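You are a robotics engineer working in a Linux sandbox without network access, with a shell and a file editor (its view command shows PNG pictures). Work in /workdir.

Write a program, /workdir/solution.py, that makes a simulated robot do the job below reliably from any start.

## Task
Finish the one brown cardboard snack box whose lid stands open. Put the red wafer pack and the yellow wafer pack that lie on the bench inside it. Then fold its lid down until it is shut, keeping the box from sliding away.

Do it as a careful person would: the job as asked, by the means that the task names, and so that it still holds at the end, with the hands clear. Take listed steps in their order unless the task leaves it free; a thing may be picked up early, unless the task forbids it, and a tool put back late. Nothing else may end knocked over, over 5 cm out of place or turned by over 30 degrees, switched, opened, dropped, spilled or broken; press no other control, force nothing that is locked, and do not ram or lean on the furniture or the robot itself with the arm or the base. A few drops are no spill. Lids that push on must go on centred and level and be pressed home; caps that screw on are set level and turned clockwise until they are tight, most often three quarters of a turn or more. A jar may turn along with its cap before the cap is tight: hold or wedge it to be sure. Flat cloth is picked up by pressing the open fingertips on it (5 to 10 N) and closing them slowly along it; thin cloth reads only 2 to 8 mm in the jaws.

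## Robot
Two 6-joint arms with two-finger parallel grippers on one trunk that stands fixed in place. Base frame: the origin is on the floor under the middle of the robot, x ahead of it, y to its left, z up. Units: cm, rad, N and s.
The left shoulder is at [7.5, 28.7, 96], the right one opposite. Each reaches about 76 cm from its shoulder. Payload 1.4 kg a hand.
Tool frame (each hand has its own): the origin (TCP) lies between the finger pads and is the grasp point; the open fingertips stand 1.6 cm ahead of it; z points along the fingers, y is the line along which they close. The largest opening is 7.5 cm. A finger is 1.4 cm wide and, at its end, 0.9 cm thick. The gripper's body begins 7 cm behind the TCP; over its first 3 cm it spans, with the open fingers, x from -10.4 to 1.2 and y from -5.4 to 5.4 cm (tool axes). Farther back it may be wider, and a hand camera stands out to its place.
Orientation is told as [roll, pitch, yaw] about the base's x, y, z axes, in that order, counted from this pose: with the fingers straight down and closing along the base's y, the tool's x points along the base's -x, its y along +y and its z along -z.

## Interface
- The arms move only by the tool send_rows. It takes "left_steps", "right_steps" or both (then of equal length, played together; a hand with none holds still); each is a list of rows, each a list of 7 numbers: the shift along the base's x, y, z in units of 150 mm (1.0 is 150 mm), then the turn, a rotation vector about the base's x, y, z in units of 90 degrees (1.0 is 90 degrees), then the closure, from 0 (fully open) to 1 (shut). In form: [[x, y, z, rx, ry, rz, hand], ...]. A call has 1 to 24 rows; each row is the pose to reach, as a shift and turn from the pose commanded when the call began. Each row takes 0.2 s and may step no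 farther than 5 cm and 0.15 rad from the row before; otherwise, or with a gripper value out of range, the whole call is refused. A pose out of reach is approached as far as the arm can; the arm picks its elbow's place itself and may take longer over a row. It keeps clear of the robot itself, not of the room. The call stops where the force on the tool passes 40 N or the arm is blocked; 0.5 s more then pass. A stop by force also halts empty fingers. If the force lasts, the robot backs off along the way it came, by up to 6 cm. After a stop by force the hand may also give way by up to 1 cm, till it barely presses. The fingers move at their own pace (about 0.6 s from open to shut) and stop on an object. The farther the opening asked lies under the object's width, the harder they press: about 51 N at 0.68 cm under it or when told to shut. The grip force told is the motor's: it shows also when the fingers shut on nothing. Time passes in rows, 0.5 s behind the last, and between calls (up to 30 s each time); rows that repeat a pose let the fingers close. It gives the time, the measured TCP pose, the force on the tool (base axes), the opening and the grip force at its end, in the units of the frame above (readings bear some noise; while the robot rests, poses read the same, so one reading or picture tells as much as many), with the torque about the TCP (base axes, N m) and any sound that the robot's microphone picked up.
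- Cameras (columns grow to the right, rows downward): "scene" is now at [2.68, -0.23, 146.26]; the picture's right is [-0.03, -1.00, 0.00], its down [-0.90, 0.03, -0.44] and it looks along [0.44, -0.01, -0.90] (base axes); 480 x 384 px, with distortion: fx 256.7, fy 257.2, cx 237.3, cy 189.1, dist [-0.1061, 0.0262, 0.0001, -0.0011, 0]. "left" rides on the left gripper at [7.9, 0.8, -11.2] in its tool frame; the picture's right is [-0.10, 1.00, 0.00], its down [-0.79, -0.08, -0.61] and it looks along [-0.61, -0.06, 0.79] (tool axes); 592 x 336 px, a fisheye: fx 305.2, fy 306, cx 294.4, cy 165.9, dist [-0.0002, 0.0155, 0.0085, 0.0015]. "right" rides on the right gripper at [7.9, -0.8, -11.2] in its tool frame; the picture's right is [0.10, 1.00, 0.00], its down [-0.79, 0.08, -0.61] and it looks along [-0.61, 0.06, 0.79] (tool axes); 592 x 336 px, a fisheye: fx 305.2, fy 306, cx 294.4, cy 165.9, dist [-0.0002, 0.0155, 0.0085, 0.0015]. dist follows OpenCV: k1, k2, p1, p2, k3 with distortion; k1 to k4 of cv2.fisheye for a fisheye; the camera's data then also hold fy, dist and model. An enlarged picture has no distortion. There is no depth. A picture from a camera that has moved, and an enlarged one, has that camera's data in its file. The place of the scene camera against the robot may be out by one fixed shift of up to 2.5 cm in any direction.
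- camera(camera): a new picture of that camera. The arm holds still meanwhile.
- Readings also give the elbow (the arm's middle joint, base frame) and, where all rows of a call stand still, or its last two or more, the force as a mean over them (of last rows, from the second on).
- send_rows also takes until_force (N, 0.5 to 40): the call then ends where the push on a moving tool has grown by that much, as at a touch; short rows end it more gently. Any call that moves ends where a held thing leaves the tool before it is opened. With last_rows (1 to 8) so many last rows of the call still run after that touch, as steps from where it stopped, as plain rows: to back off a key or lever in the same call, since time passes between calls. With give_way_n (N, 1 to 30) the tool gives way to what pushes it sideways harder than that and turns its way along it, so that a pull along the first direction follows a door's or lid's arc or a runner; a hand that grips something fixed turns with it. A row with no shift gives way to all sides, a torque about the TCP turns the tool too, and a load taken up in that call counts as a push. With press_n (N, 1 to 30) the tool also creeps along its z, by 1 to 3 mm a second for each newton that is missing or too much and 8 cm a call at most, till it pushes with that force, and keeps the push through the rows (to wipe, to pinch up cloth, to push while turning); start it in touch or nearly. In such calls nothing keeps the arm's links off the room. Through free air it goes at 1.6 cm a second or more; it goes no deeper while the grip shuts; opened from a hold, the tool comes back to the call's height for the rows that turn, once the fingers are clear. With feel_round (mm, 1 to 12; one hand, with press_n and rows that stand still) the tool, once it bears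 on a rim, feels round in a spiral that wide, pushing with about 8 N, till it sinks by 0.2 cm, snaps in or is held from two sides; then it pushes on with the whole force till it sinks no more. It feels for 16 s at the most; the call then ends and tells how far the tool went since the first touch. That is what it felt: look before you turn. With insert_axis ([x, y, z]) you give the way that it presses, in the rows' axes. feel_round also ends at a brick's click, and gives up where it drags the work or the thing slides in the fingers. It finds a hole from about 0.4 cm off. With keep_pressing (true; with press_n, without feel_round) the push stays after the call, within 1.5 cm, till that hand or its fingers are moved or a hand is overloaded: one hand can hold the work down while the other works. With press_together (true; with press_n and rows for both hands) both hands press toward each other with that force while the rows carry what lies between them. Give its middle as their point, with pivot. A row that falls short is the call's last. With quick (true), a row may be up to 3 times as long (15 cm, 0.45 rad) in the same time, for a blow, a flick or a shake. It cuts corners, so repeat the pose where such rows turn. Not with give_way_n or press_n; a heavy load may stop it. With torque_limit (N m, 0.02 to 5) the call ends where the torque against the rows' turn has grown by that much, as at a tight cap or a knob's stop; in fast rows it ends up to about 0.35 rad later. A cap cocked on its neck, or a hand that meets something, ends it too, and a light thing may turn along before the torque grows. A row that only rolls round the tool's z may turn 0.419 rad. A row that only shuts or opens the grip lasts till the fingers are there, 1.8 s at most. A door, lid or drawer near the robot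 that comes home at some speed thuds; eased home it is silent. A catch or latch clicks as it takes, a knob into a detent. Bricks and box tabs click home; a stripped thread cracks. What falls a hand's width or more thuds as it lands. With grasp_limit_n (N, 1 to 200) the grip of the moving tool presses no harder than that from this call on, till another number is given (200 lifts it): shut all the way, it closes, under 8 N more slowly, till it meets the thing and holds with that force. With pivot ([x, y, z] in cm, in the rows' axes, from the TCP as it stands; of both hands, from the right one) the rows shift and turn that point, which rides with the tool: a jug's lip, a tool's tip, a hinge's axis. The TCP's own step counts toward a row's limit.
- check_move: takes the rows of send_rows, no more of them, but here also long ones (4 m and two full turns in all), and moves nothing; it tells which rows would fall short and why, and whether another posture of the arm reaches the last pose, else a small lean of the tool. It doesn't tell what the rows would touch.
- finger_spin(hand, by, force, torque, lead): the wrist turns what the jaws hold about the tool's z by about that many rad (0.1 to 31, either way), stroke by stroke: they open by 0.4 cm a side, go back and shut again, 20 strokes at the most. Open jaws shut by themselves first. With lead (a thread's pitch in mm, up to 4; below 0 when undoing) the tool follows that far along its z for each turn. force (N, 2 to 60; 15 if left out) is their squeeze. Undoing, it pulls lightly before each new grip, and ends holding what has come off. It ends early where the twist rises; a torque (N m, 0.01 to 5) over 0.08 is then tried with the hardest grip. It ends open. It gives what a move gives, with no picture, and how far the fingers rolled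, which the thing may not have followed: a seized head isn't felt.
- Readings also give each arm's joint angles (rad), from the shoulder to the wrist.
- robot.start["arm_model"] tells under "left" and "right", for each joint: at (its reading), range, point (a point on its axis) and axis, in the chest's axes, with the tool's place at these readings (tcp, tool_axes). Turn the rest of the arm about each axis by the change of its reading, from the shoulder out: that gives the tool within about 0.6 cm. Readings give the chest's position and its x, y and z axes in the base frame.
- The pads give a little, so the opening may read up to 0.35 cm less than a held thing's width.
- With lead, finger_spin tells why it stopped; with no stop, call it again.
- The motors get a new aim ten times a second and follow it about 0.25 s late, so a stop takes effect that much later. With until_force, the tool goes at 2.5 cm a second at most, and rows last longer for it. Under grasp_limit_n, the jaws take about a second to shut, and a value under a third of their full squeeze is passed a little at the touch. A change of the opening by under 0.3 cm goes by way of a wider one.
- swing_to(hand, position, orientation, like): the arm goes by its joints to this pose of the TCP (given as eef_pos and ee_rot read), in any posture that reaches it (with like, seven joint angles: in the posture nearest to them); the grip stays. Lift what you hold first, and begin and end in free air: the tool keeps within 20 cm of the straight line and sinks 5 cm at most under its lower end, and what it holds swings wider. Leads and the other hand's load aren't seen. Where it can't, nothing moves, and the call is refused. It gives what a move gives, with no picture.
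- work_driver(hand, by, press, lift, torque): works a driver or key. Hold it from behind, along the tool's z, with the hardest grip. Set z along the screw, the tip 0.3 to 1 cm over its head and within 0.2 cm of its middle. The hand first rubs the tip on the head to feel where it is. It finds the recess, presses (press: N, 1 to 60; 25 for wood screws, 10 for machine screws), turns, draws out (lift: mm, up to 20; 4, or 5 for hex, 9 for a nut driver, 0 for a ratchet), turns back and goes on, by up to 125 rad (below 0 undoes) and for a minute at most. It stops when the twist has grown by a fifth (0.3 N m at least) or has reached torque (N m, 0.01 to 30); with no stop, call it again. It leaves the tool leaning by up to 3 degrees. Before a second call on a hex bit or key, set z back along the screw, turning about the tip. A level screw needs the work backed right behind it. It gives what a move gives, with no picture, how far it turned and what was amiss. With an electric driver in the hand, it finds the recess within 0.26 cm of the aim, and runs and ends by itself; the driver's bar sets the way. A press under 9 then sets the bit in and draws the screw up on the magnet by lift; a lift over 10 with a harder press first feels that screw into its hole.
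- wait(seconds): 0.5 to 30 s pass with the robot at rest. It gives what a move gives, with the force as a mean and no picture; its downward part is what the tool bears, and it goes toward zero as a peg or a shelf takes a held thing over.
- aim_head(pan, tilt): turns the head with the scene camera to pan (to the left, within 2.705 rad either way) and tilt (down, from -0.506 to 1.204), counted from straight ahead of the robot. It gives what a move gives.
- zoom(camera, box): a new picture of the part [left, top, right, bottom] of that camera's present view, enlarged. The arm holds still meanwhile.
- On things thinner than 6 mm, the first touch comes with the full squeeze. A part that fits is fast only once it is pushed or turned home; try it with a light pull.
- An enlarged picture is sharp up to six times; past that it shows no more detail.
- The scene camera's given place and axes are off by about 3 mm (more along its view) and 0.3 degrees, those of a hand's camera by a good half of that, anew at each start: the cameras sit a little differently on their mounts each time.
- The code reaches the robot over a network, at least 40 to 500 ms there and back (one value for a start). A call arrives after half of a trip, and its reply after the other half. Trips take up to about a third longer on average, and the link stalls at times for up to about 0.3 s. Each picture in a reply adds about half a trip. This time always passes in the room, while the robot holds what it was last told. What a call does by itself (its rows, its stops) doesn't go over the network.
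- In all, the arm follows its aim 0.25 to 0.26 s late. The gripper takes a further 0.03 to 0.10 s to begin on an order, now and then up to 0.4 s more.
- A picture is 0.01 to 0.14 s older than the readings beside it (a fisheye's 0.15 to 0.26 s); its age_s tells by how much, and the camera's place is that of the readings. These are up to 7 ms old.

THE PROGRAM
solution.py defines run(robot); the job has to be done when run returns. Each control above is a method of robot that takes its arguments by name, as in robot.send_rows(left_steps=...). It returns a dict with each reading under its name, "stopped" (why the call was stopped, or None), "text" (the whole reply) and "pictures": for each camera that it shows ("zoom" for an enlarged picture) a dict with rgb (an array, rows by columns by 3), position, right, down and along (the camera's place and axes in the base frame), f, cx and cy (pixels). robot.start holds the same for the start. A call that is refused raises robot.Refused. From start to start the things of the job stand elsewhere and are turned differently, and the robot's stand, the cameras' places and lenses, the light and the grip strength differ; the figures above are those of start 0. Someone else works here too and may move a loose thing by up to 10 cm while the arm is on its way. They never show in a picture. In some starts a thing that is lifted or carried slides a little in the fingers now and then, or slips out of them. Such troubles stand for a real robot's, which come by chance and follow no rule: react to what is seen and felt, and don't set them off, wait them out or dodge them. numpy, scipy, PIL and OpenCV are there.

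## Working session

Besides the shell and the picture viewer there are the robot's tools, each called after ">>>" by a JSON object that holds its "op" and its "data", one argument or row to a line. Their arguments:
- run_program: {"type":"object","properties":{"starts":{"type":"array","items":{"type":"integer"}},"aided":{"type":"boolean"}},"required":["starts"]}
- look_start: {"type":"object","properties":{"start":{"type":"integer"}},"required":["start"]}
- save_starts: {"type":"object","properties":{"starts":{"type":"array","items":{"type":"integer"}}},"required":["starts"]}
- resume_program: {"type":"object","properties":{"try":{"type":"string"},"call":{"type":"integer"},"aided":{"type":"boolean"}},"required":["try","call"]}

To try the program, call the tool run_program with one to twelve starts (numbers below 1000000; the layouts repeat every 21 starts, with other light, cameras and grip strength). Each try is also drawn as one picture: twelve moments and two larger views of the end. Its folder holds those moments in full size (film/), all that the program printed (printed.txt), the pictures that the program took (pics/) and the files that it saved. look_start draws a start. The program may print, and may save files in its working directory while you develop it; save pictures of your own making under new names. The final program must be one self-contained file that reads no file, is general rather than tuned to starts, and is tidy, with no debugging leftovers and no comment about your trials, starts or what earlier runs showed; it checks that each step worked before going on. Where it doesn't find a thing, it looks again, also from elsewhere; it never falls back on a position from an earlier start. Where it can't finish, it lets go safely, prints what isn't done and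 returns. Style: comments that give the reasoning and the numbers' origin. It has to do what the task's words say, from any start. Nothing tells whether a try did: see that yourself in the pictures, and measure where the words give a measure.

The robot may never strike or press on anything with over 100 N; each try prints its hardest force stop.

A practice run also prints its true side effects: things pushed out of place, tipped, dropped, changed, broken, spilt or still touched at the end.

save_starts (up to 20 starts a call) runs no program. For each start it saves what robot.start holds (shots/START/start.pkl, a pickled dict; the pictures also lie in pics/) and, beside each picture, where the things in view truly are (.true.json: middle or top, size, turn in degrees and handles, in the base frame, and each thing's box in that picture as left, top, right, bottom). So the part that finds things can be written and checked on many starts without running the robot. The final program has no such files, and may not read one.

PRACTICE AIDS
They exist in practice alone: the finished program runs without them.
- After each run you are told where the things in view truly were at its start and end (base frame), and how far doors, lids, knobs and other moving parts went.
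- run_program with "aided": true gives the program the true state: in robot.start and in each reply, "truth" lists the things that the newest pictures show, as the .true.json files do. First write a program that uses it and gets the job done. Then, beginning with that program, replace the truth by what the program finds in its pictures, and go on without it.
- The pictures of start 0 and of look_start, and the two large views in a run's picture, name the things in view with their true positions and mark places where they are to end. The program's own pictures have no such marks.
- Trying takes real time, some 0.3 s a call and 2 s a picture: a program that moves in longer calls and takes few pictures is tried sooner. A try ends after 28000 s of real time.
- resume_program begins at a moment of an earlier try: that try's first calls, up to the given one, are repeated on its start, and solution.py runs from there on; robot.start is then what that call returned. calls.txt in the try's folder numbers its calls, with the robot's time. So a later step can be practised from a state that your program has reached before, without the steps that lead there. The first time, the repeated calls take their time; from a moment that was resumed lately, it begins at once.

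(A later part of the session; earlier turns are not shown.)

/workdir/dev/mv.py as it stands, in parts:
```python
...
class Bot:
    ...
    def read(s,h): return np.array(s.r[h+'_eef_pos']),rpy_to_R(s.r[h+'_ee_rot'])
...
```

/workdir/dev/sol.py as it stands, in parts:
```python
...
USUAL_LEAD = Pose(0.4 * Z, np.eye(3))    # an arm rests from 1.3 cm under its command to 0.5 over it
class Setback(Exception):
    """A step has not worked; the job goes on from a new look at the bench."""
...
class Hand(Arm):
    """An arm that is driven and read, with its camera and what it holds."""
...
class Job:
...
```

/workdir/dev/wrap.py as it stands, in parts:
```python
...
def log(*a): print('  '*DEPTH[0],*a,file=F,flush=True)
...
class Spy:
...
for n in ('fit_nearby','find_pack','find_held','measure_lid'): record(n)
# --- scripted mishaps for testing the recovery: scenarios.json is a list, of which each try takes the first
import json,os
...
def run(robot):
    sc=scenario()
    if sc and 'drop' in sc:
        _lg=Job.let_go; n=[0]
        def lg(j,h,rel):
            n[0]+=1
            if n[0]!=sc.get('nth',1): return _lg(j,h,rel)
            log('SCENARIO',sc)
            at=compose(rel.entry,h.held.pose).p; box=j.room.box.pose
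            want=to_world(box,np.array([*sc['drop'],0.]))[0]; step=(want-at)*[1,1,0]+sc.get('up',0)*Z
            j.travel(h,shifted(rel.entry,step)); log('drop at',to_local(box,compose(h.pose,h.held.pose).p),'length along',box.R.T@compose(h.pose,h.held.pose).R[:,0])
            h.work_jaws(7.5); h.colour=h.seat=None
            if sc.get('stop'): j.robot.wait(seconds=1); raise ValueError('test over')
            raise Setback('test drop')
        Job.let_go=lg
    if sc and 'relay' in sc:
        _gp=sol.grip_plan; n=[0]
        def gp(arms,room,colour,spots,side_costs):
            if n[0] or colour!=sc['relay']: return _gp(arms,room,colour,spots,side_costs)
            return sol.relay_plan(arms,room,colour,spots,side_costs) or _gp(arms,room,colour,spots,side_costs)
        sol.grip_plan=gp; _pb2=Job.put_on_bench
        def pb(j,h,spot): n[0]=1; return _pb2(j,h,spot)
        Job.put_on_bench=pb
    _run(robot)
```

>>> {"op": "run_program", "data": {
  "starts": [126,127,128,133,138,145,129,131,134,135,136,140]
}}

```text
start 126: the program ran to its end; ended at 291 s after 102 calls; force stops 0; side effects: none; picture: runs/028_start126/film.png
truly, at the start (base frame, cm): wafer pack middle [56.5, -34.4, 72.0], turned 17.0 degrees; snack box top [47.5, -5.5, 71.1], turned 147.0 degrees; wafer pack middle [45.5, 26.8, 72.0], turned -109.0 degrees; lid middle [42.9, -12.5, 83.8], turned to 117.4 degrees (shut 0.0, open 115.0); snack box middle [47.5, -5.5, 74.2], turned 147.0 degrees
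truly, at the end (base frame, cm): wafer pack middle [48.6, -3.8, 72.1], turned -32.0 degrees; snack box top [47.8, -5.2, 71.1], turned 147.0 degrees; wafer pack middle [47.7, -5.1, 74.1], turned 166.0 degrees; lid middle [48.4, -4.3, 77.0], turned to 0.8 degrees (shut 0.0, open 115.0)
truly, parts that move: lid turns from 0 (shut) to 115 (open) degrees: 117.4 at the start, -0 to 117.7 on the way, 0.8 at the end; left front corner flap tab turns from 0 (shut) to 60 (open) degrees: -0 at the start, -0 to -0 on the way, -0 at the end; right front corner flap turns from 0 (shut) to 90 (open) degrees: 0 at the start, 0 to 0 on the way, 0 at the end; front wall turns from 0 (shut) to 90 (open) degrees: 0 at the start, 0 to 0 on the way, 0 at the end; left front corner flap turns from 0 (shut) to 90 (open) degrees: 3.6 at the start, 3.6 to 3.6 on the way, 3.6 at the end; right side wall turns from 0 (shut) to 90 (open) degrees: 0 at the start, 0 to 0 on the way, 0 at the end; left side wall turns from 0 (shut) to 90 (open) degrees: 2.5 at the start, 2.2 to 2.5 on the way, 2.2 at the end; top cabinet drawer slides from 0 (shut) to 455 (open) mm: 0 at the start, 0 to 0 on the way, 0 at the end
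Both packs are in the box and its lid is shut.

start 127: the program ran to its end; ended at 297 s after 121 calls; force stops 0; side effects: none; picture: runs/028_start127/film.png
truly, at the start (base frame, cm): wafer pack middle [48.3, -8.0, 72.0], turned 55.0 degrees; snack box top [56.4, 6.5, 71.1], turned -168.0 degrees; wafer pack middle [57.7, 20.9, 72.0], turned -57.0 degrees; lid middle [58.1, -1.7, 83.8], turned to 117.4 degrees (shut 0.0, open 115.0); snack box middle [56.4, 6.5, 74.2], turned -168.0 degrees
truly, at the end (base frame, cm): wafer pack middle [58.1, 7.2, 72.1], turned -79.0 degrees; snack box top [56.3, 6.6, 71.1], turned -168.0 degrees; wafer pack middle [53.6, 6.6, 72.1], turned -77.0 degrees; lid middle [56.1, 7.7, 77.0], turned to 0.8 degrees (shut 0.0, open 115.0)
truly, parts that move: lid turns from 0 (shut) to 115 (open) degrees: 117.4 at the start, -0 to 119.4 on the way, 0.8 at the end; left front corner flap turns from 0 (shut) to 90 (open) degrees: 3.6 at the start, 3.6 to 3.6 on the way, 3.6 at the end; left front corner flap tab turns from 0 (shut) to 60 (open) degrees: -0 at the start, -0 to -0 on the way, -0 at the end; left side wall front tab turns from 0 (shut) to 60 (open) degrees: -0 at the start, -0 to -0 on the way, -0 at the end; left front corner flap turns from 0 (shut) to 90 (open) degrees: 3.6 at the start, 3.6 to 3.6 on the way, 3.6 at the end; left front corner flap turns from 0 (shut) to 90 (open) degrees: 1.1 at the start, 1.1 to 1.1 on the way, 1.1 at the end; front wall turns from 0 (shut) to 90 (open) degrees: 0 at the start, 0 to 0 on the way, 0 at the end; front wall turns from 0 (shut) to 90 (open) degrees: 0 at the start, 0 to 0 on the way, 0 at the end
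Both packs are in the box and its lid is shut.

start 128: the program ran to its end; ended at 284 s after 111 calls; force stops 0; side effects: none; picture: runs/028_start128/film.png
truly, at the start (base frame, cm): wafer pack middle [43.5, -27.8, 72.0], turned -46.0 degrees; snack box top [43.9, -7.9, 71.1], turned -118.0 degrees; wafer pack middle [56.1, 13.7, 72.0], turned 107.0 degrees; lid middle [51.3, -11.8, 83.8], turned to 117.3 degrees (shut 0.0, open 115.0); snack box middle [43.9, -7.9, 74.2], turned -118.0 degrees
truly, at the end (base frame, cm): wafer pack middle [42.6, -9.9, 72.1], turned -24.0 degrees; snack box top [43.9, -7.8, 71.1], turned -118.0 degrees; wafer pack middle [45.4, -5.0, 72.1], turned 153.0 degrees; lid middle [43.0, -7.3, 77.0], turned to 0.8 degrees (shut 0.0, open 115.0)
truly, parts that move: lid turns from 0 (shut) to 115 (open) degrees: 117.3 at the start, -0 to 118.5 on the way, 0.8 at the end; left front corner flap tab turns from 0 (shut) to 60 (open) degrees: -0 at the start, -0 to -0 on the way, -0 at the end; front wall turns from 0 (shut) to 90 (open) degrees: 0 at the start, 0 to 0 on the way, 0 at the end; right front corner flap turns from 0 (shut) to 90 (open) degrees: 0 at the start, 0 to 0 on the way, 0 at the end; left front corner flap turns from 0 (shut) to 90 (open) degrees: 3.6 at the start, 3.6 to 3.6 on the way, 3.6 at the end; front wall turns from 0 (shut) to 90 (open) degrees: 0 at the start, 0 to 0 on the way, 0 at the end; front wall turns from 0 (shut) to 90 (open) degrees: 0 at the start, 0 to 0 on the way, 0 at the end; right front corner flap tab turns from 0 (shut) to 60 (open) degrees: 0.1 at the start, 0.1 to 0.1 on the way, 0.1 at the end
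Both packs are in the box and its lid is shut.

start 133: the program ran to its end; ended at 304 s after 108 calls; force stops 0; side effects: none; picture: runs/028_start133/film.png
truly, at the start (base frame, cm): wafer pack middle [48.5, -31.5, 72.0], turned -21.0 degrees; snack box top [43.3, -7.7, 71.1], turned -171.0 degrees; wafer pack middle [48.1, 18.1, 72.0], turned -19.0 degrees; lid middle [44.7, -16.0, 83.8], turned to 117.3 degrees (shut 0.0, open 115.0); snack box middle [43.3, -7.7, 74.2], turned -171.0 degrees
truly, at the end (base frame, cm): wafer pack middle [41.0, -7.6, 72.1], turned -81.0 degrees; snack box top [43.6, -7.3, 71.1], turned -171.0 degrees; wafer pack middle [46.7, -6.7, 72.1], turned -80.0 degrees; lid middle [43.4, -6.3, 77.0], turned to 0.8 degrees (shut 0.0, open 115.0)
truly, parts that move: lid turns from 0 (shut) to 115 (open) degrees: 117.3 at the start, -0 to 117.7 on the way, 0.8 at the end; front wall turns from 0 (shut) to 90 (open) degrees: 0 at the start, 0 to 0 on the way, 0 at the end; right front corner flap turns from 0 (shut) to 90 (open) degrees: 0 at the start, 0 to 0 on the way, 0 at the end; left front corner flap turns from 0 (shut) to 90 (open) degrees: 3.6 at the start, 3.6 to 3.6 on the way, 3.6 at the end; right side wall turns from 0 (shut) to 90 (open) degrees: 0 at the start, 0 to 0 on the way, 0 at the end; left side wall turns from 0 (shut) to 90 (open) degrees: 2.5 at the start, 2.2 to 2.5 on the way, 2.2 at the end; right front corner flap tab turns from 0 (shut) to 60 (open) degrees: 0.1 at the start, 0.1 to 0.1 on the way, 0.1 at the end; front wall turns from 0 (shut) to 90 (open) degrees: 0 at the start, 0 to 0 on the way, 0 at the end
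Both packs are in the box and its lid is shut.

start 138: the program ran to its end; ended at 301 s after 115 calls; force stops 0; side effects: none; picture: runs/028_start138/film.png
truly, at the start (base frame, cm): wafer pack middle [54.8, -40.3, 72.0], turned 143.0 degrees; snack box top [64.0, -1.4, 71.1], turned -175.0 degrees; wafer pack middle [48.1, 22.9, 72.0], turned -126.0 degrees; lid middle [64.8, -9.8, 83.8], turned to 117.4 degrees (shut 0.0, open 115.0)
truly, at the end (base frame, cm): wafer pack middle [64.9, 1.1, 72.1], turned -177.0 degrees; snack box top [64.2, -1.3, 71.1], turned -175.0 degrees; wafer pack middle [64.1, -4.5, 72.1], turned -177.0 degrees; lid middle [64.1, -0.3, 77.0], turned to 0.8 degrees (shut 0.0, open 115.0)
truly, parts that move: lid turns from 0 (shut) to 115 (open) degrees: 117.4 at the start, -0 to 119.2 on the way, 0.8 at the end; left front corner flap turns from 0 (shut) to 90 (open) degrees: 3.6 at the start, 3.6 to 3.6 on the way, 3.6 at the end; front wall turns from 0 (shut) to 90 (open) degrees: 0 at the start, 0 to 0 on the way, 0 at the end; left side wall turns from 0 (shut) to 90 (open) degrees: 2.2 at the start, 2.2 to 2.2 on the way, 2.2 at the end; left side wall front tab turns from 0 (shut) to 60 (open) degrees: -0 at the start, -0 to -0 on the way, -0 at the end; left front corner flap turns from 0 (shut) to 90 (open) degrees: 3.6 at the start, 3.6 to 3.6 on the way, 3.6 at the end; left front corner flap turns from 0 (shut) to 90 (open) degrees: 1.1 at the start, 1.1 to 1.1 on the way, 1.1 at the end; left side wall rear tab turns from 0 (shut) to 60 (open) degrees: -0 at the start, -0 to -0 on the way, -0 at the end
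Both packs are in the box and its lid is shut.

start 145: the program ran to its end; ended at 319 s after 116 calls; force stops 0; side effects: none; picture: runs/028_start145/film.png
truly, at the start (base frame, cm): wafer pack middle [66.8, -23.6, 72.0], turned 170.0 degrees; snack box top [52.2, -6.6, 71.1], turned -118.0 degrees; wafer pack middle [62.4, 22.6, 72.0], turned 157.0 degrees; lid middle [59.6, -10.6, 83.8], turned to 117.4 degrees (shut 0.0, open 115.0); snack box middle [52.2, -6.6, 74.2], turned -118.0 degrees
truly, at the end (base frame, cm): wafer pack middle [51.0, -8.5, 72.1], turned 152.0 degrees; lid middle [51.4, -5.9, 77.0], turned to 0.8 degrees (shut 0.0, open 115.0)
truly, parts that move: lid turns from 0 (shut) to 115 (open) degrees: 117.4 at the start, -0 to 117.8 on the way, 0.8 at the end; left front corner flap turns from 0 (shut) to 90 (open) degrees: 3.6 at the start, 3.6 to 178.2 on the way, 3.6 at the end; front wall turns from 0 (shut) to 90 (open) degrees: 0 at the start, 0 to 0 on the way, 0 at the end; left front corner flap tab turns from 0 (shut) to 60 (open) degrees: -0 at the start, -0 to -0 on the way, -0 at the end; left front corner flap turns from 0 (shut) to 90 (open) degrees: 3.6 at the start, 3.6 to 3.6 on the way, 3.6 at the end; left front corner flap turns from 0 (shut) to 90 (open) degrees: 1.1 at the start, 1.1 to 1.1 on the way, 1.1 at the end; front wall turns from 0 (shut) to 90 (open) degrees: 0 at the start, 0 to 0 on the way, 0 at the end; front wall turns from 0 (shut) to 90 (open) degrees: 0 at the start, 0 to 0 on the way, 0 at the end
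Both packs are in the box and its lid is shut.

start 129: the program ran to its end; ended at 327 s after 107 calls; force stops 0; side effects: none; picture: runs/028_start129/film.png
truly, at the start (base frame, cm): wafer pack middle [62.7, -29.8, 72.0], turned 32.0 degrees; snack box top [58.1, -3.6, 71.1], turned -1.0 degrees; wafer pack middle [49.5, 17.0, 72.0], turned -93.0 degrees; lid middle [58.3, 4.8, 83.8], turned to 117.4 degrees (shut 0.0, open 115.0); snack box middle [58.1, -3.6, 74.2], turned -1.0 degrees
truly, at the end (base frame, cm): wafer pack middle [60.0, -3.7, 72.1], turned 90.0 degrees; snack box top [57.9, -3.6, 71.1], turned -1.0 degrees; wafer pack middle [55.8, -5.0, 73.4], turned -1.0 degrees; lid middle [57.8, -4.7, 77.0], turned to 0.8 degrees (shut 0.0, open 115.0)
truly, parts that move: lid turns from 0 (shut) to 115 (open) degrees: 117.4 at the start, 0 to 118.2 on the way, 0.8 at the end; left front corner flap tab turns from 0 (shut) to 60 (open) degrees: -0 at the start, -0 to -0 on the way, -0 at the end; front wall turns from 0 (shut) to 90 (open) degrees: 0 at the start, 0 to 0 on the way, 0 at the end; right front corner flap turns from 0 (shut) to 90 (open) degrees: 0 at the start, 0 to 0 on the way, 0 at the end; front wall turns from 0 (shut) to 90 (open) degrees: 0 at the start, 0 to 0 on the way, 0 at the end; left front corner flap turns from 0 (shut) to 90 (open) degrees: 3.6 at the start, 3.6 to 3.6 on the way, 3.6 at the end; right side wall turns from 0 (shut) to 90 (open) degrees: 0 at the start, 0 to 0 on the way, 0 at the end; left side wall turns from 0 (shut) to 90 (open) degrees: 2.5 at the start, 2.2 to 2.5 on the way, 2.2 at the end
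Both packs are in the box and its lid is shut.

start 131: the program ran to its end; ended at 270 s after 101 calls; force stops 0; side effects: none; picture: runs/028_start131/film.png
truly, at the start (base frame, cm): wafer pack middle [64.3, -27.4, 72.0], turned 76.0 degrees; snack box top [50.0, 3.8, 71.1], turned -156.0 degrees; wafer pack middle [65.4, 20.1, 72.0], turned 165.0 degrees; lid middle [53.4, -3.9, 83.8], turned to 117.3 degrees (shut 0.0, open 115.0); snack box middle [50.0, 3.8, 74.2], turned -156.0 degrees
truly, at the end (base frame, cm): wafer pack middle [49.0, 6.4, 72.1], turned 24.0 degrees; snack box top [50.1, 3.9, 71.1], turned -157.0 degrees; wafer pack middle [51.1, 1.8, 72.1], turned -158.0 degrees; lid middle [49.7, 4.9, 77.0], turned to 0.8 degrees (shut 0.0, open 115.0)
truly, parts that move: lid turns from 0 (shut) to 115 (open) degrees: 117.3 at the start, -0 to 118.5 on the way, 0.8 at the end; right front corner flap turns from 0 (shut) to 90 (open) degrees: 0 at the start, 0 to 0 on the way, 0 at the end; front wall turns from 0 (shut) to 90 (open) degrees: 0 at the start, 0 to 0 on the way, 0 at the end; left front corner flap turns from 0 (shut) to 90 (open) degrees: 3.6 at the start, 3.6 to 178.2 on the way, 3.6 at the end; right side wall turns from 0 (shut) to 90 (open) degrees: 0 at the start, 0 to 0 on the way, 0 at the end; left side wall turns from 0 (shut) to 90 (open) degrees: 2.5 at the start, 2.2 to 2.5 on the way, 2.2 at the end; right front corner flap tab turns from 0 (shut) to 60 (open) degrees: 0.1 at the start, 0.1 to 0.1 on the way, 0.1 at the end; right front corner flap turns from 0 (shut) to 90 (open) degrees: 0 at the start, 0 to 0 on the way, 0 at the end
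Both packs are in the box and its lid is shut.

start 134: the program ran to its end; ended at 289 s after 111 calls; force stops 0; side effects: none; picture: runs/028_start134/film.png
truly, at the start (base frame, cm): wafer pack middle [57.4, -29.8, 72.0], turned 57.0 degrees; snack box top [51.1, -1.1, 71.1], turned -15.0 degrees; wafer pack middle [52.1, 26.2, 72.0], turned -69.0 degrees; lid middle [53.3, 7.0, 83.8], turned to 117.4 degrees (shut 0.0, open 115.0); snack box middle [51.1, -1.1, 74.2], turned -15.0 degrees
truly, at the end (base frame, cm): wafer pack middle [48.8, -0.6, 72.1], turned 74.0 degrees; wafer pack middle [53.5, -2.0, 72.1], turned 73.0 degrees; lid middle [50.7, -2.3, 77.0], turned to 0.8 degrees (shut 0.0, open 115.0)
truly, parts that move: lid turns from 0 (shut) to 115 (open) degrees: 117.4 at the start, -0 to 120 on the way, 0.8 at the end; left front corner flap turns from 0 (shut) to 90 (open) degrees: 3.6 at the start, 3.6 to 3.6 on the way, 3.6 at the end; left front corner flap tab turns from 0 (shut) to 60 (open) degrees: -0 at the start, -0 to -0 on the way, 0 at the end; left front corner flap turns from 0 (shut) to 90 (open) degrees: 3.6 at the start, 3.6 to 3.6 on the way, 3.6 at the end; left front corner flap turns from 0 (shut) to 90 (open) degrees: 1.1 at the start, 1.1 to 1.1 on the way, 1.1 at the end; right front corner flap turns from 0 (shut) to 90 (open) degrees: 0 at the start, 0 to 0 on the way, 0 at the end; front wall turns from 0 (shut) to 90 (open) degrees: 0 at the start, 0 to 0 on the way, 0 at the end; right side wall turns from 0 (shut) to 90 (open) degrees: 0 at the start, 0 to 0 on the way, 0 at the end
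Both packs are in the box and its lid is shut.

start 135: the program ran to its end; ended at 287 s after 121 calls; force stops 0; side effects: none; picture: runs/028_start135/film.png
truly, at the start (base frame, cm): wafer pack middle [67.2, -39.1, 72.0], turned -50.0 degrees; snack box top [61.3, 7.6, 71.1], turned -143.0 degrees; wafer pack middle [63.9, 25.6, 72.0], turned 61.0 degrees; lid middle [66.4, 0.9, 83.8], turned to 117.4 degrees (shut 0.0, open 115.0); snack box middle [61.3, 7.6, 74.2], turned -143.0 degrees
truly, at the end (base frame, cm): wafer pack middle [63.3, 8.9, 72.1], turned -55.0 degrees; snack box top [61.8, 7.9, 71.1], turned -142.0 degrees; wafer pack middle [60.0, 6.4, 72.1], turned -53.0 degrees; lid middle [61.1, 8.7, 77.0], turned to 0.8 degrees (shut 0.0, open 115.0)
truly, parts that move: lid turns from 0 (shut) to 115 (open) degrees: 117.4 at the start, -0 to 120.9 on the way, 0.8 at the end; right front corner flap turns from 0 (shut) to 90 (open) degrees: 0 at the start, 0 to 0 on the way, 0 at the end; front wall turns from 0 (shut) to 90 (open) degrees: 0 at the start, 0 to 0 on the way, 0 at the end; front wall turns from 0 (shut) to 90 (open) degrees: 0 at the start, 0 to 0 on the way, 0 at the end; left front corner flap turns from 0 (shut) to 90 (open) degrees: 3.6 at the start, 3.6 to 3.6 on the way, 3.6 at the end; right side wall turns from 0 (shut) to 90 (open) degrees: 0 at the start, 0 to 0 on the way, 0 at the end; left side wall turns from 0 (shut) to 90 (open) degrees: 2.5 at the start, 2.2 to 2.5 on the way, 2.2 at the end; left front corner flap tab turns from 0 (shut) to 60 (open) degrees: -0 at the start, -0 to -0 on the way, -0 at the end
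Both packs are in the box and its lid is shut.

start 136: the program ran to its end; ended at 326 s after 118 calls; force stops 0; side effects: none; picture: runs/028_start136/film.png
truly, at the start (base frame, cm): wafer pack middle [54.6, -7.5, 72.0], turned 22.0 degrees; snack box top [55.5, 7.6, 71.1], turned 158.0 degrees; wafer pack middle [63.7, 28.1, 72.0], turned -3.0 degrees; lid middle [52.4, -0.2, 83.8], turned to 117.4 degrees (shut 0.0, open 115.0); snack box middle [55.5, 7.6, 74.2], turned 158.0 degrees
truly, at the end (base frame, cm): wafer pack middle [55.2, 6.2, 72.1], turned -21.0 degrees; wafer pack middle [55.8, 7.6, 74.1], turned -24.0 degrees; lid middle [56.2, 9.0, 77.0], turned to 0.8 degrees (shut 0.0, open 115.0)
truly, parts that move: lid turns from 0 (shut) to 115 (open) degrees: 117.4 at the start, -0 to 118.6 on the way, 0.8 at the end; left front corner flap turns from 0 (shut) to 90 (open) degrees: 3.6 at the start, 3.6 to 3.6 on the way, 3.6 at the end; left side wall turns from 0 (shut) to 90 (open) degrees: 2.2 at the start, 2.2 to 2.5 on the way, 2.2 at the end; left back corner flap turns from 0 (shut) to 90 (open) degrees: 0.1 at the start, 0.1 to 0.1 on the way, 0.1 at the end; left front corner flap turns from 0 (shut) to 90 (open) degrees: 178.2 at the start, 178.2 to 178.2 on the way, 178.2 at the end; left side wall front tab turns from 0 (shut) to 60 (open) degrees: -0 at the start, -0 to -0 on the way, -0 at the end; left front corner flap tab turns from 0 (shut) to 60 (open) degrees: -0 at the start, -0 to -0 on the way, -0 at the end; left side wall rear tab turns from 0 (shut) to 60 (open) degrees: -0 at the start, -0 to -0 on the way, -0 at the end
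Both packs are in the box and its lid is shut.

start 140: the program ran to its end; ended at 338 s after 125 calls; force stops 0; side effects: none; picture: runs/028_start140/film.png
truly, at the start (base frame, cm): wafer pack middle [45.8, -20.4, 72.0], turned 129.0 degrees; snack box top [52.6, -0.6, 71.1], turned -64.0 degrees; wafer pack middle [62.4, 16.0, 72.0], turned 84.0 degrees; lid middle [60.1, 3.1, 83.8], turned to 117.4 degrees (shut 0.0, open 115.0); snack box middle [52.6, -0.6, 74.2], turned -64.0 degrees
truly, at the end (base frame, cm): wafer pack middle [53.6, -2.7, 72.1], turned -154.0 degrees; snack box top [52.6, -0.6, 71.1], turned -64.0 degrees; wafer pack middle [51.6, 1.3, 72.1], turned -154.0 degrees; lid middle [51.6, -1.1, 77.0], turned to 0.8 degrees (shut 0.0, open 115.0)
truly, parts that move: lid turns from 0 (shut) to 115 (open) degrees: 117.4 at the start, -0 to 119.5 on the way, 0.8 at the end; left front corner flap turns from 0 (shut) to 90 (open) degrees: 3.6 at the start, 3.6 to 178.2 on the way, 178.2 at the end; left side wall turns from 0 (shut) to 90 (open) degrees: 2.2 at the start, 2.2 to 2.2 on the way, 2.2 at the end; front wall turns from 0 (shut) to 90 (open) degrees: 0 at the start, 0 to 0 on the way, 0 at the end; left front corner flap tab turns from 0 (shut) to 60 (open) degrees: -0 at the start, -0 to -0 on the way, -0 at the end; left front corner flap turns from 0 (shut) to 90 (open) degrees: 3.6 at the start, 3.6 to 3.6 on the way, 3.6 at the end; left front corner flap turns from 0 (shut) to 90 (open) degrees: 1.1 at the start, 1.1 to 1.1 on the way, 1.1 at the end; left side wall front tab turns from 0 (shut) to 60 (open) degrees: -0 at the start, -0 to -0 on the way, -0 at the end
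Looking again: the left hand is held up on its way.
Both packs are in the box and its lid is shut.
```

```bash
cd /workdir; python3 dev/sm.py 028; grep -h "carry: highest" runs/028_*/log.txt | tr -s ' ' | tr '\n' ';'; echo; grep -n -B22 -A12 "held up" runs/028_start140/log.txt | cut -c1-220 | head -70
```

```text
028_start126 Frr R4.3 Fly R6.0 C1.2r8 thud t289.2
028_start127 Flr R2.0 Fly R3.9 C1.0r8 C1.2r8 t294.7
028_start128 Frr R2.5 Fly R3.3 C1.4r8 t281.6
028_start129 Frr R2.7 Fly R6.2 C1.1l8 thud t324.2
028_start131 Frr R5.2 Fly R5.2 C0.9r8 thud t267.5
028_start133 Frr R1.9 Fly R3.4 C0.9r8 t301.8
028_start134 Frr Frr R2.8 Fly R4.6 C1.0l8 thud t287.2
028_start135 Frr R7.3 Fly R2.8 C2.3r9 thud t283.9
028_start136 Flr R5.8 Fly R5.8 C1.6r17 C1.5r17 thud t323.1
028_start138 Frr R5.0 Fly R5.5 C1.3r8 thud t298.6
028_start140 Frr R1.9 Fly !the left hand is held up on its way Fly R3.2 C2.4l9 thud t335.5
028_start145 Frr R1.9 Fly Fly pack:v063=0.8 R4.4 C2.3r8 t316.2
 carry: highest 14.7 length 47 least x 50; carry: highest 10.8 length 35 least x 45; carry: highest 13.4 length 43 least x 44; carry: highest 11.2 length 22 least x 53; carry: highest 22.8 length 41 least x 42; carry: highest 13.4 length 31 least x 43; carry: highest 11.4 length 30 least x 56; carry: highest 27.5 length 59 least x 49; carry: highest 26.3 length 58 least x 49; carry: highest 12.2 length 32 least x 51; carry: highest 21.7 length 78 least x 40; carry: highest 11.9 length 30 least x 40; carry: highest 11.8 length 37 least x 50; carry: highest 27.2 length 57 least x 50; carry: highest 26.8 length 72 least x 57; carry: highest 13.3 length 23 least x 60; carry: highest 23.6 length 62 least x 53; carry: highest 12.0 length 26 least x 57; carry: highest 21.6 length 72 least x 49; carry: highest 11.5 length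 33 least x 49; carry: highest 13.5 length 26 least x 47; carry: highest 17.4 length 39 least x 49; carry: highest 26.7 length 53 least x 51; carry: highest 13.7 length 45 least x 50;
52- > survey 
53-   - fit_nearby v043 -> Fit(0.69 n220 P([54.1 -0.7 72. ] z[ 0. -0.  1.] y-64))  [0.3s]
54-   - measure_box Box(P([54.1 -0.7 72. ] z[0. 0. 1.] y-64) lid 117.4) -> Box(P([54.1 -0.7 72. ] z[0. 0. 1.] y-64) lid 117.4)  [1.4s]
55-   - travel right P([ 24.  -45.7 100.5] z[-0.04  0.02 -1.  ] y-179) 4.00 -> None err [ 0.2  -0.1   0.36] 0.4 lead [0.  0.  0.4] w7.5 [0.2s]
56-   - fit_nearby v045 -> Fit(0.63 n429 P([54.1 -0.7 72. ] z[ 0. -0.  1.] y-64))  [0.3s]
57-   - measure_box Box(P([54.1 -0.7 72. ] z[0. 0. 1.] y-64) lid 117.4) -> Box(P([54.1 -0.7 72. ] z[0. 0. 1.] y-64) lid 118.4)  [1.7s]
58-   > find_packs 
59-     - find_pack v047 yellow -> Fit(0.97 n177 P([63.9 15.9 73. ] z[-0.01  0.    1.  ] y84))  [0.3s]
60-     surface 144 [ 53.25 -54.    72.  ] [77.   29.75 72.  ]
61- > stow yellow
62-   - costs_of_sides yellow -> [0. 0. 0. 0.]  [0.0s]
63-   - direct_plan yellow [0. 0. 0. 0.] -> Plan(6.5 left G(3.8 P([63.6 15.  74.5] z[ 0.22 -0.67 -0.71] y88) roll 10 [-0.59  1.82  4.62]) None)  [0.9s]
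64-   - relay_plan yellow [0. 0. 0. 0.] 6.52 -> None  [0.3s]
65-   > visit_box left
66-     - travel left P([50.1 -1.4 91.6] z[ 0.34 -0.22 -0.91] y105) -> None err [-0.04  0.38  0.95] 1.0 lead [0.  0.  0.4] w7.47 [0.4s]
67-     - fit_nearby v049 -> Fit(0.59 n414 P([52.4 -1.6 71.8] z[-0.    0.03  1.  ] y-64))  [6.8s]
68-     - align left P([52.4 -1.6 71.8] z[-0.    0.03  1.  ] y-64) P([54.1 -0.7 72. ] z[0. 0. 1.] y-64) -> None shift [ 1.77 -0.11  0.24] slack [ 0.91  1.05 -0.35] [0.0s]
69-   - direct_plan yellow [0. 0. 0. 0.] -> Plan(5.5 left G(2.3 P([63.8 16.4 74.3] z[ 0.15 -0.57 -0.81] y94) roll 5 [-0.39  1.51  4.75]) None)  [1.4s]
70-   - relay_plan yellow [0. 0. 0. 0.] 5.49 -> None  [0.4s]
71-   > fetch yellow left G(2.3 P([63.8 16.4 74.3] z[ 0.15 -0.57 -0.81] y94) roll 5 [-0.39  1.51  4.75])
72-     - travel left P([62.8 20.4 79.9] z[ 0.15 -0.57 -0.81] y94) -> None err [0.11 0.01 0.81] 0.7 lead [0.  0.  0.4] w6.19 [0.8s]
73-     - find_pack v053 yellow -> Fit(1.06 n177 P([64.  16.5 72.5] z[-0.02 -0.02  1.  ] y84))  [1.4s]
74:     ! settle the left hand is held up on its way
75:   ! fetch the left hand is held up on its way
76: ! stow the left hand is held up on its way
77- > survey 
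78-   - fit_nearby v059 -> Fit(0.65 n429 P([54.1 -0.7 72. ] z[ 0. -0.  1.] y-64))  [0.4s]
79-   - measure_box Box(P([54.1 -0.7 72. ] z[0. 0. 1.] y-64) lid 118.4) -> Box(P([54.1 -0.7 72. ] z[0. 0. 1.] y-64) lid 118.4)  [2.1s]
80-   - travel left P([ 24.3  45.9 100.3] z[-0.02  0.01 -1.  ] y180) 4.00 -> None err [0.32 0.19 0.32] 0.5 lead [0.  0.  0.4] w6.19 [0.2s]
81-   - fit_nearby v061 -> Fit(0.66 n429 P([54.1 -0.7 72. ] z[ 0. -0.  1.] y-64))  [0.4s]
82-   - measure_box Box(P([54.1 -0.7 72. ] z[0. 0. 1.] y-64) lid 118.4) -> Box(P([54.1 -0.7 72. ] z[0. 0. 1.] y-64) lid 118.4)  [2.1s]
83-   > find_packs 
84-     - find_pack v063 yellow -> Fit(0.97 n177 P([63.9 15.9 73. ] z[-0.01  0.    1.  ] y84))  [0.3s]
85-     surface 144 [ 53.25 -54.    72.  ] [77.   29.75 72.  ]
86- > stow yellow
87-   - costs_of_sides yellow -> [0. 0. 0. 0.]  [0.0s]
88-   - direct_plan yellow [0. 0. 0. 0.] -> Plan(5.5 left G(2.3 P([63.8 16.4 74.3] z[ 0.15 -0.57 -0.81] y94) roll 5 [-0.39  1.51  4.75]) None)  [1.6s]
```

View /workdir/runs/028_start140/film.png

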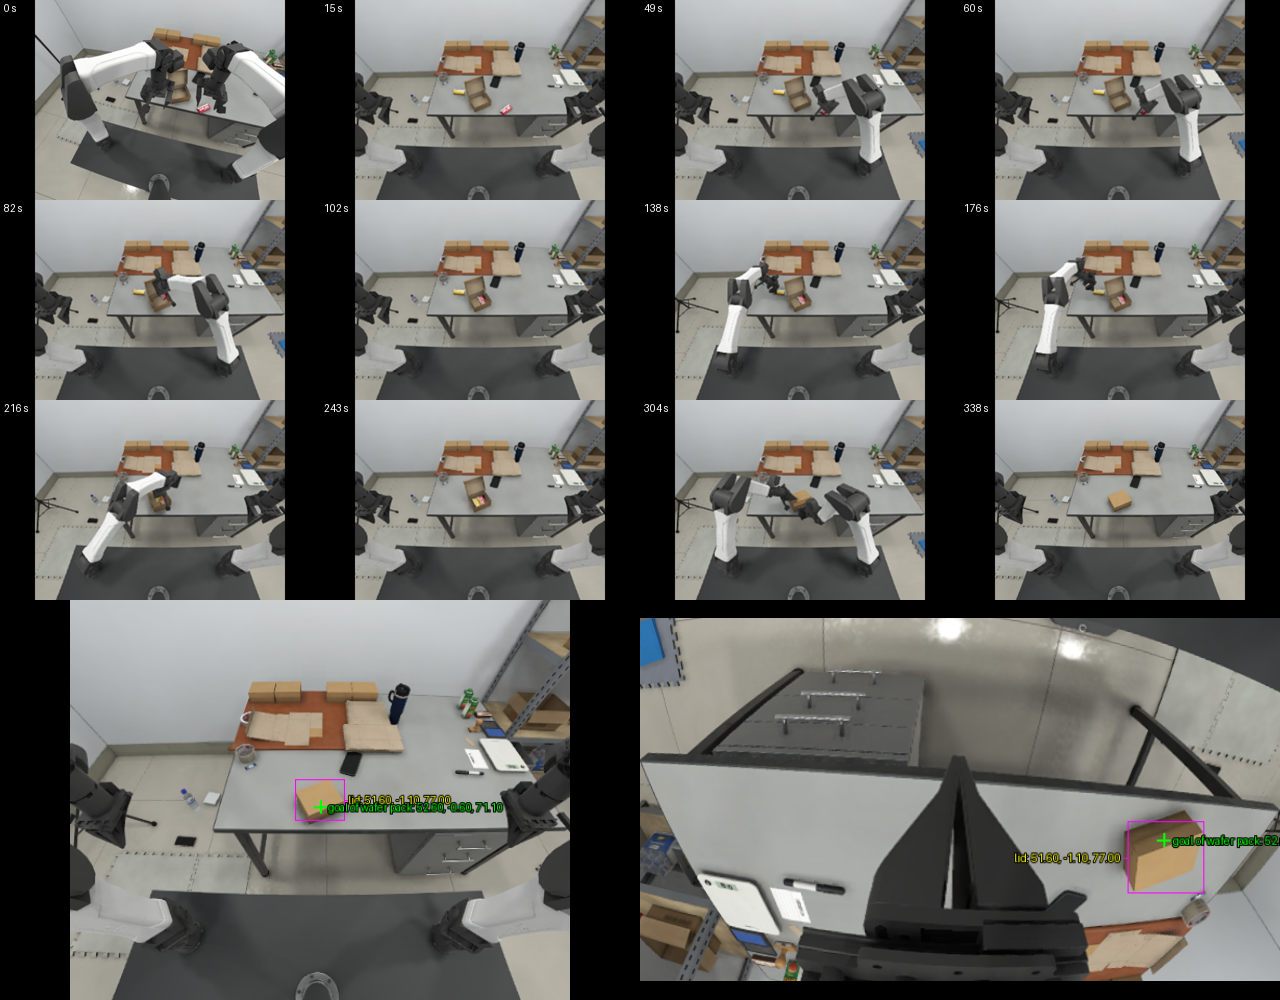

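```bash
cd /workdir; sed -n '/^5[0-9] /p;/^6[0-9] /p;/^7[0-9] /p' runs/028_start140/moves.txt | cut -c1-260; sed -n 88,104p runs/028_start140/log.txt | cut -c1-220; grep -h thud runs/028_*/log.txt | cut -c1-200; grep -B3 -A2 thud runs/028_start135/log.txt | cut -c1-200
```

```text
50 left 22 [ 0.74  1.44 -0.79 -0.22  0.06 -0.17  0.17] [61.42 20.17 80.66] [ 0.07  1.15  0.    0.79  0.95  0.96 -1.31] [ 0.07  1.15  0.79  0.95  0.96 -1.31] [-8.4, 0.2, 0.1] []
53 left 5 [ 0.04 -0.11 -0.25 -0.    0.    0.    0.17] [61.79 18.67 76.98] [ 0.09  1.24  0.    0.76  0.89  0.96 -1.29] [ 0.09  1.24  0.76  0.89  0.96 -1.29] [-9.1, -0.4, 1.3] []
54 left 2 [ 0.01 -0.01 -0.05 -0.   -0.    0.    0.17] [62.06 18.55 76.4 ] [ 0.1   1.26  0.    0.74  0.87  0.96 -1.29] [ 0.1   1.26  0.75  0.87  0.96 -1.29] [-4.8, 0.9, 1.7] []
55 left 2 [-0.01 -0.   -0.01 -0.    0.    0.    0.17] [62.33 18.48 76.45] [ 0.1   1.26  0.    0.74  0.86  0.96 -1.28] [ 0.1   1.26  0.75  0.86  0.97 -1.28] [1.4, 0.5, 1.1] []
56 left 2 [-0.02  0.   -0.02  0.    0.01 -0.    0.17] [61.49 18.52 74.99] [ 0.1   1.26  0.    0.79  0.83  0.96 -1.28] [ 0.1   1.26  0.79  0.83  0.97 -1.28] [8.4, -0.2, -0.5] []
57 left 5 [-0.02  0.17  0.29  0.   -0.01 -0.    0.17] [61.03 20.7  78.64] [ 0.06  1.19  0.    0.79  0.94  0.96 -1.33] [ 0.06  1.19  0.79  0.95  0.96 -1.33] [7.1, 0.0, -1.4] []
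59 left 20 [-2.56  1.68  1.38  0.25  0.38  0.9   0.17] [ 23.32  46.19 100.32] [-0.64 -0.    0.    1.74  1.41  1.57 -0.65] [-0.64 -0.    1.74  1.41  1.57 -0.65] [2.9, 1.7, 1.5] []
63 left 20 [ 1.7  -2.97 -0.26 -0.09 -0.27 -0.35  0.  ] [48.46  1.57 96.87] [0.58 0.76 0.   0.83 1.11 1.56 0.02] [0.58 0.76 0.83 1.11 1.56 0.02] [-1.4, 0.5, 0.3] []
66 left 21 [ 0.87  1.25 -1.09 -0.08 -0.14 -0.55  0.17] [61.63 20.26 80.62] [ 0.07  1.16  0.    0.76  0.96  0.96 -1.32] [ 0.07  1.16  0.76  0.96  0.96 -1.32] [1.3, 0.0, 1.3] []
69 left 5 [ 0.03 -0.12 -0.25 -0.    0.    0.01  0.17] [62.09 18.6  76.62] [ 0.09  1.24  0.    0.76  0.86  0.96 -1.27] [ 0.09  1.25  0.76  0.86  0.96 -1.27] [4.4, 0.4, -0.4] []
70 left 2 [-0.01 -0.01 -0.04  0.    0.    0.    0.17] [62.15 18.47 76.55] [ 0.1   1.25  0.    0.76  0.85  0.96 -1.27] [ 0.1   1.25  0.76  0.85  0.96 -1.27] [4.7, 0.4, -1.3] []
71 left 2 [-0.01 -0.   -0.03  0.    0.    0.    0.17] [62.   18.47 76.01] [ 0.1   1.25  0.    0.78  0.84  0.96 -1.27] [ 0.1   1.25  0.78  0.84  0.96 -1.27] [1.9, 0.3, 1.0] []
73 left 4 [ 0.02 -0.14 -0.14 -0.    0.   -0.01  0.17] [62.26 16.34 73.77] [ 0.14  1.33  0.    0.7   0.82  0.97 -1.24] [ 0.14  1.33  0.7   0.82  0.97 -1.24] [3.4, -0.4, 0.4] []
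75 left 2 [0.   0.   0.01 0.   0.   0.   0.17] [62.24 16.34 73.75] [ 0.14  1.33  0.    0.7   0.82  0.97 -1.24] [ 0.14  1.33  0.7   0.82  0.97 -1.24] [1.8, 0.2, 0.3] []
76 left 6 [0. 0. 0. 0. 0. 0. 1.] [62.26 16.31 73.76] [ 0.14  1.33  0.    0.7   0.81  0.97 -1.24] [ 0.14  1.33  0.7   0.82  0.97 -1.24] [-4.5, -0.1, 0.0] []
77 left 7 [-0.03  0.1   0.32  0.   -0.    0.    1.  ] [61.32 17.83 77.52] [ 0.11  1.24  0.    0.73  0.93  0.97 -1.27] [ 0.11  1.24  0.72  0.93  0.97 -1.27] [4.1, -1.0, -1.6] []
79 left 24 [-0.88 -0.32  0.59  0.02  0.39  0.49  1.  ] [48.31 13.05 86.75] [ 0.23  0.8   0.    1.2   0.98  1.08 -0.26] [ 0.23  0.79  1.21  0.98  1.08 -0.25] [-1.2, 1.1, -1.9] []
   - direct_plan yellow [0. 0. 0. 0.] -> Plan(5.5 left G(2.3 P([63.8 16.4 74.3] z[ 0.15 -0.57 -0.81] y94) roll 5 [-0.39  1.51  4.75]) None)  [1.6s]
   - relay_plan yellow [0. 0. 0. 0.] 5.50 -> None  [0.4s]
   > visit_box left
     - travel left P([50.2  1.8 96.3] z[ 0.34 -0.22 -0.91] y147) -> None err [-0.06  0.13  0.74] 0.3 lead [0.  0.  0.4] w7.5 [0.2s]
     - fit_nearby v065 -> Fit(0.62 n408 P([54.2 -0.6 71.9] z[0. 0. 1.] y-64))  [6.8s]
     - align left P([54.2 -0.6 71.9] z[0. 0. 1.] y-64) P([54.1 -0.7 72. ] z[0. 0. 1.] y-64) -> None shift [ 1.51 -0.24  0.35] slack [ 0.84  1.18 -0.32] [0.0s]
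   - direct_plan yellow [0. 0. 0. 0.] -> Plan(5.6 left G(2.4 P([63.8 16.4 74.3] z[ 0.15 -0.57 -0.81] y94) roll 5 [-0.39  1.51  4.75]) None)  [1.4s]
   - relay_plan yellow [0. 0. 0. 0.] 5.60 -> None  [0.4s]
   > fetch yellow left G(2.4 P([63.8 16.4 74.3] z[ 0.15 -0.57 -0.81] y94) roll 5 [-0.39  1.51  4.75])
     - travel left P([62.8 20.4 79.9] z[ 0.15 -0.57 -0.81] y94) -> None err [ 0.1  -0.    0.87] 0.7 lead [0.  0.  0.4] w6.2 [0.3s]
     - find_pack v069 yellow -> Fit(1.00 n177 P([63.9 16.4 72.4] z[-0.06 -0.05  1.  ] y85))  [0.3s]
     - settle left P([63.3 18.6 76.1] z[ 0.16 -0.57 -0.81] y95) -> None err [0.01 0.02 0.05] 0.4 lead [-0.21 -0.14 -0.6 ] w6.2 [0.1s]
     - find_pack v073 yellow -> Fit(1.07 n177 P([63.7 16.  72.7] z[-0.02 -0.02  1.  ] y84))  [0.2s]
     - settle left P([63.5 16.5 74. ] z[ 0.15 -0.57 -0.81] y94) -> None err [ 0.   -0.03 -0.03] 0.3 lead [-0.21 -0.14 -0.6 ] w6.2 [0.0s]
     - find_pack v075 yellow -> Fit(1.03 n172 P([63.7 16.1 72.7] z[-0.02 -0.02  1.  ] y84))  [0.2s]
     - settle left P([63.5 16.5 74. ] z[ 0.15 -0.57 -0.81] y94) -> None err [-0.03 -0.04 -0.14] 0.3 lead [-0.21 -0.14 -0.6 ] w6.2 [0.0s]
     - work_jaws left -> None 3.97 [0.0s]
      !! None ["right joints allow a turn about the tool's z of: [1.745, -2.443]", 'heard: thud'] [-3.1, -2.6, 3.4]
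      !! None ["left joints allow a turn about the tool's z of: [2.443, -1.571]", 'heard: thud'] [0.3, 1.1, 1.7]
      !! None ["right joints allow a turn about the tool's z of: [1.571, -2.443]", 'heard: thud'] [-1.1, -2.3, 3.2]
      !! None ["left joints allow a turn about the tool's z of: [2.443, -1.571]", 'heard: thud'] [-1.0, 1.1, 3.2]
      !! None ["right joints allow a turn about the tool's z of: [1.571, -2.443]", 'heard: thud'] [-3.9, -3.3, 4.3]
      !! None ["right joints allow a turn about the tool's z of: [1.047, -2.967]", 'heard: thud'] [3.6, 1.7, 0.9]
      !! None ["right joints allow a turn about the tool's z of: [1.571, -2.443]", 'heard: thud'] [-4.4, -2.7, 2.9]
      !! None ["left joints allow a turn about the tool's z of: [3.316, -0.873]", 'heard: thud'] [-1.2, 1.7, 4.8]
     - settle right P([63.7 -8.9 87.5] z[ 0.61  0.72 -0.34] y170) -> None err [-0.14  0.04 -0.24] 0.4 lead [0.14 0.18 0.99] w0.0 [0.1s]
   - settle right P([66.7 -5.3 85.8] z[ 0.61  0.72 -0.34] y170) -> None err [0.05 0.01 0.18] 0.3 lead [-0.19  0.15 -0.87] w0.0 [0.1s]
   - travel left P([ 22.6  47.1 100.9] z[-0.03 -0.01 -1.  ] y-178) 4.00 -> None err [-0.03 -0.11  0.29] 0.9 lead [0.  0.  0.4] w0.01 [0.2s]
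      !! None ["right joints allow a turn about the tool's z of: [1.571, -2.443]", 'heard: thud'] [-3.9, -3.3, 4.3]
 > survey 
   - fit_nearby v118 -> Fit(0.62 n147 P([61.9  9.1 72.1] z[-0.    0.01  1.  ] y-142))  [0.2s]
```

```bash
cd /workdir/dev; python3 - <<'E'
s=open('wrap.py').read()
s=s.replace("""    if sc and 'relay' in sc:
""","""    if sc and 'unsight' in sc:
        _sb=Job.sight_box; m=[0]
        def sb(j,h,v):
            if h.seat and m[0]<sc['unsight']: m[0]+=1; h.sighted=False; log('SCENARIO',sc); return False
            return _sb(j,h,v)
        Job.sight_box=sb
    if sc and 'heldup' in sc:
        _st=Hand.settle; m=[0]
        def st(h,pose,*a):
            _st(h,pose,*a)
            if h.seat:
                m[0]+=1
                if m[0]==sc['heldup']: h.lead,h.sighted=USUAL_LEAD,False; log('SCENARIO',sc); raise Setback('test held up')
        Hand.settle=st
    if sc and 'relay' in sc:
""").replace("def pb(j,h,spot): n[0]=1","def pb(j,h,spot=None): n[0]=1")
open('wrap.py','w').write(s)
import json
json.dump([{"drop":[-9.5,1]},{"unsight":1},{"heldup":2},{"relay":"red"}],open('scenarios.json','w'))
E
```

```text
(no output)
```

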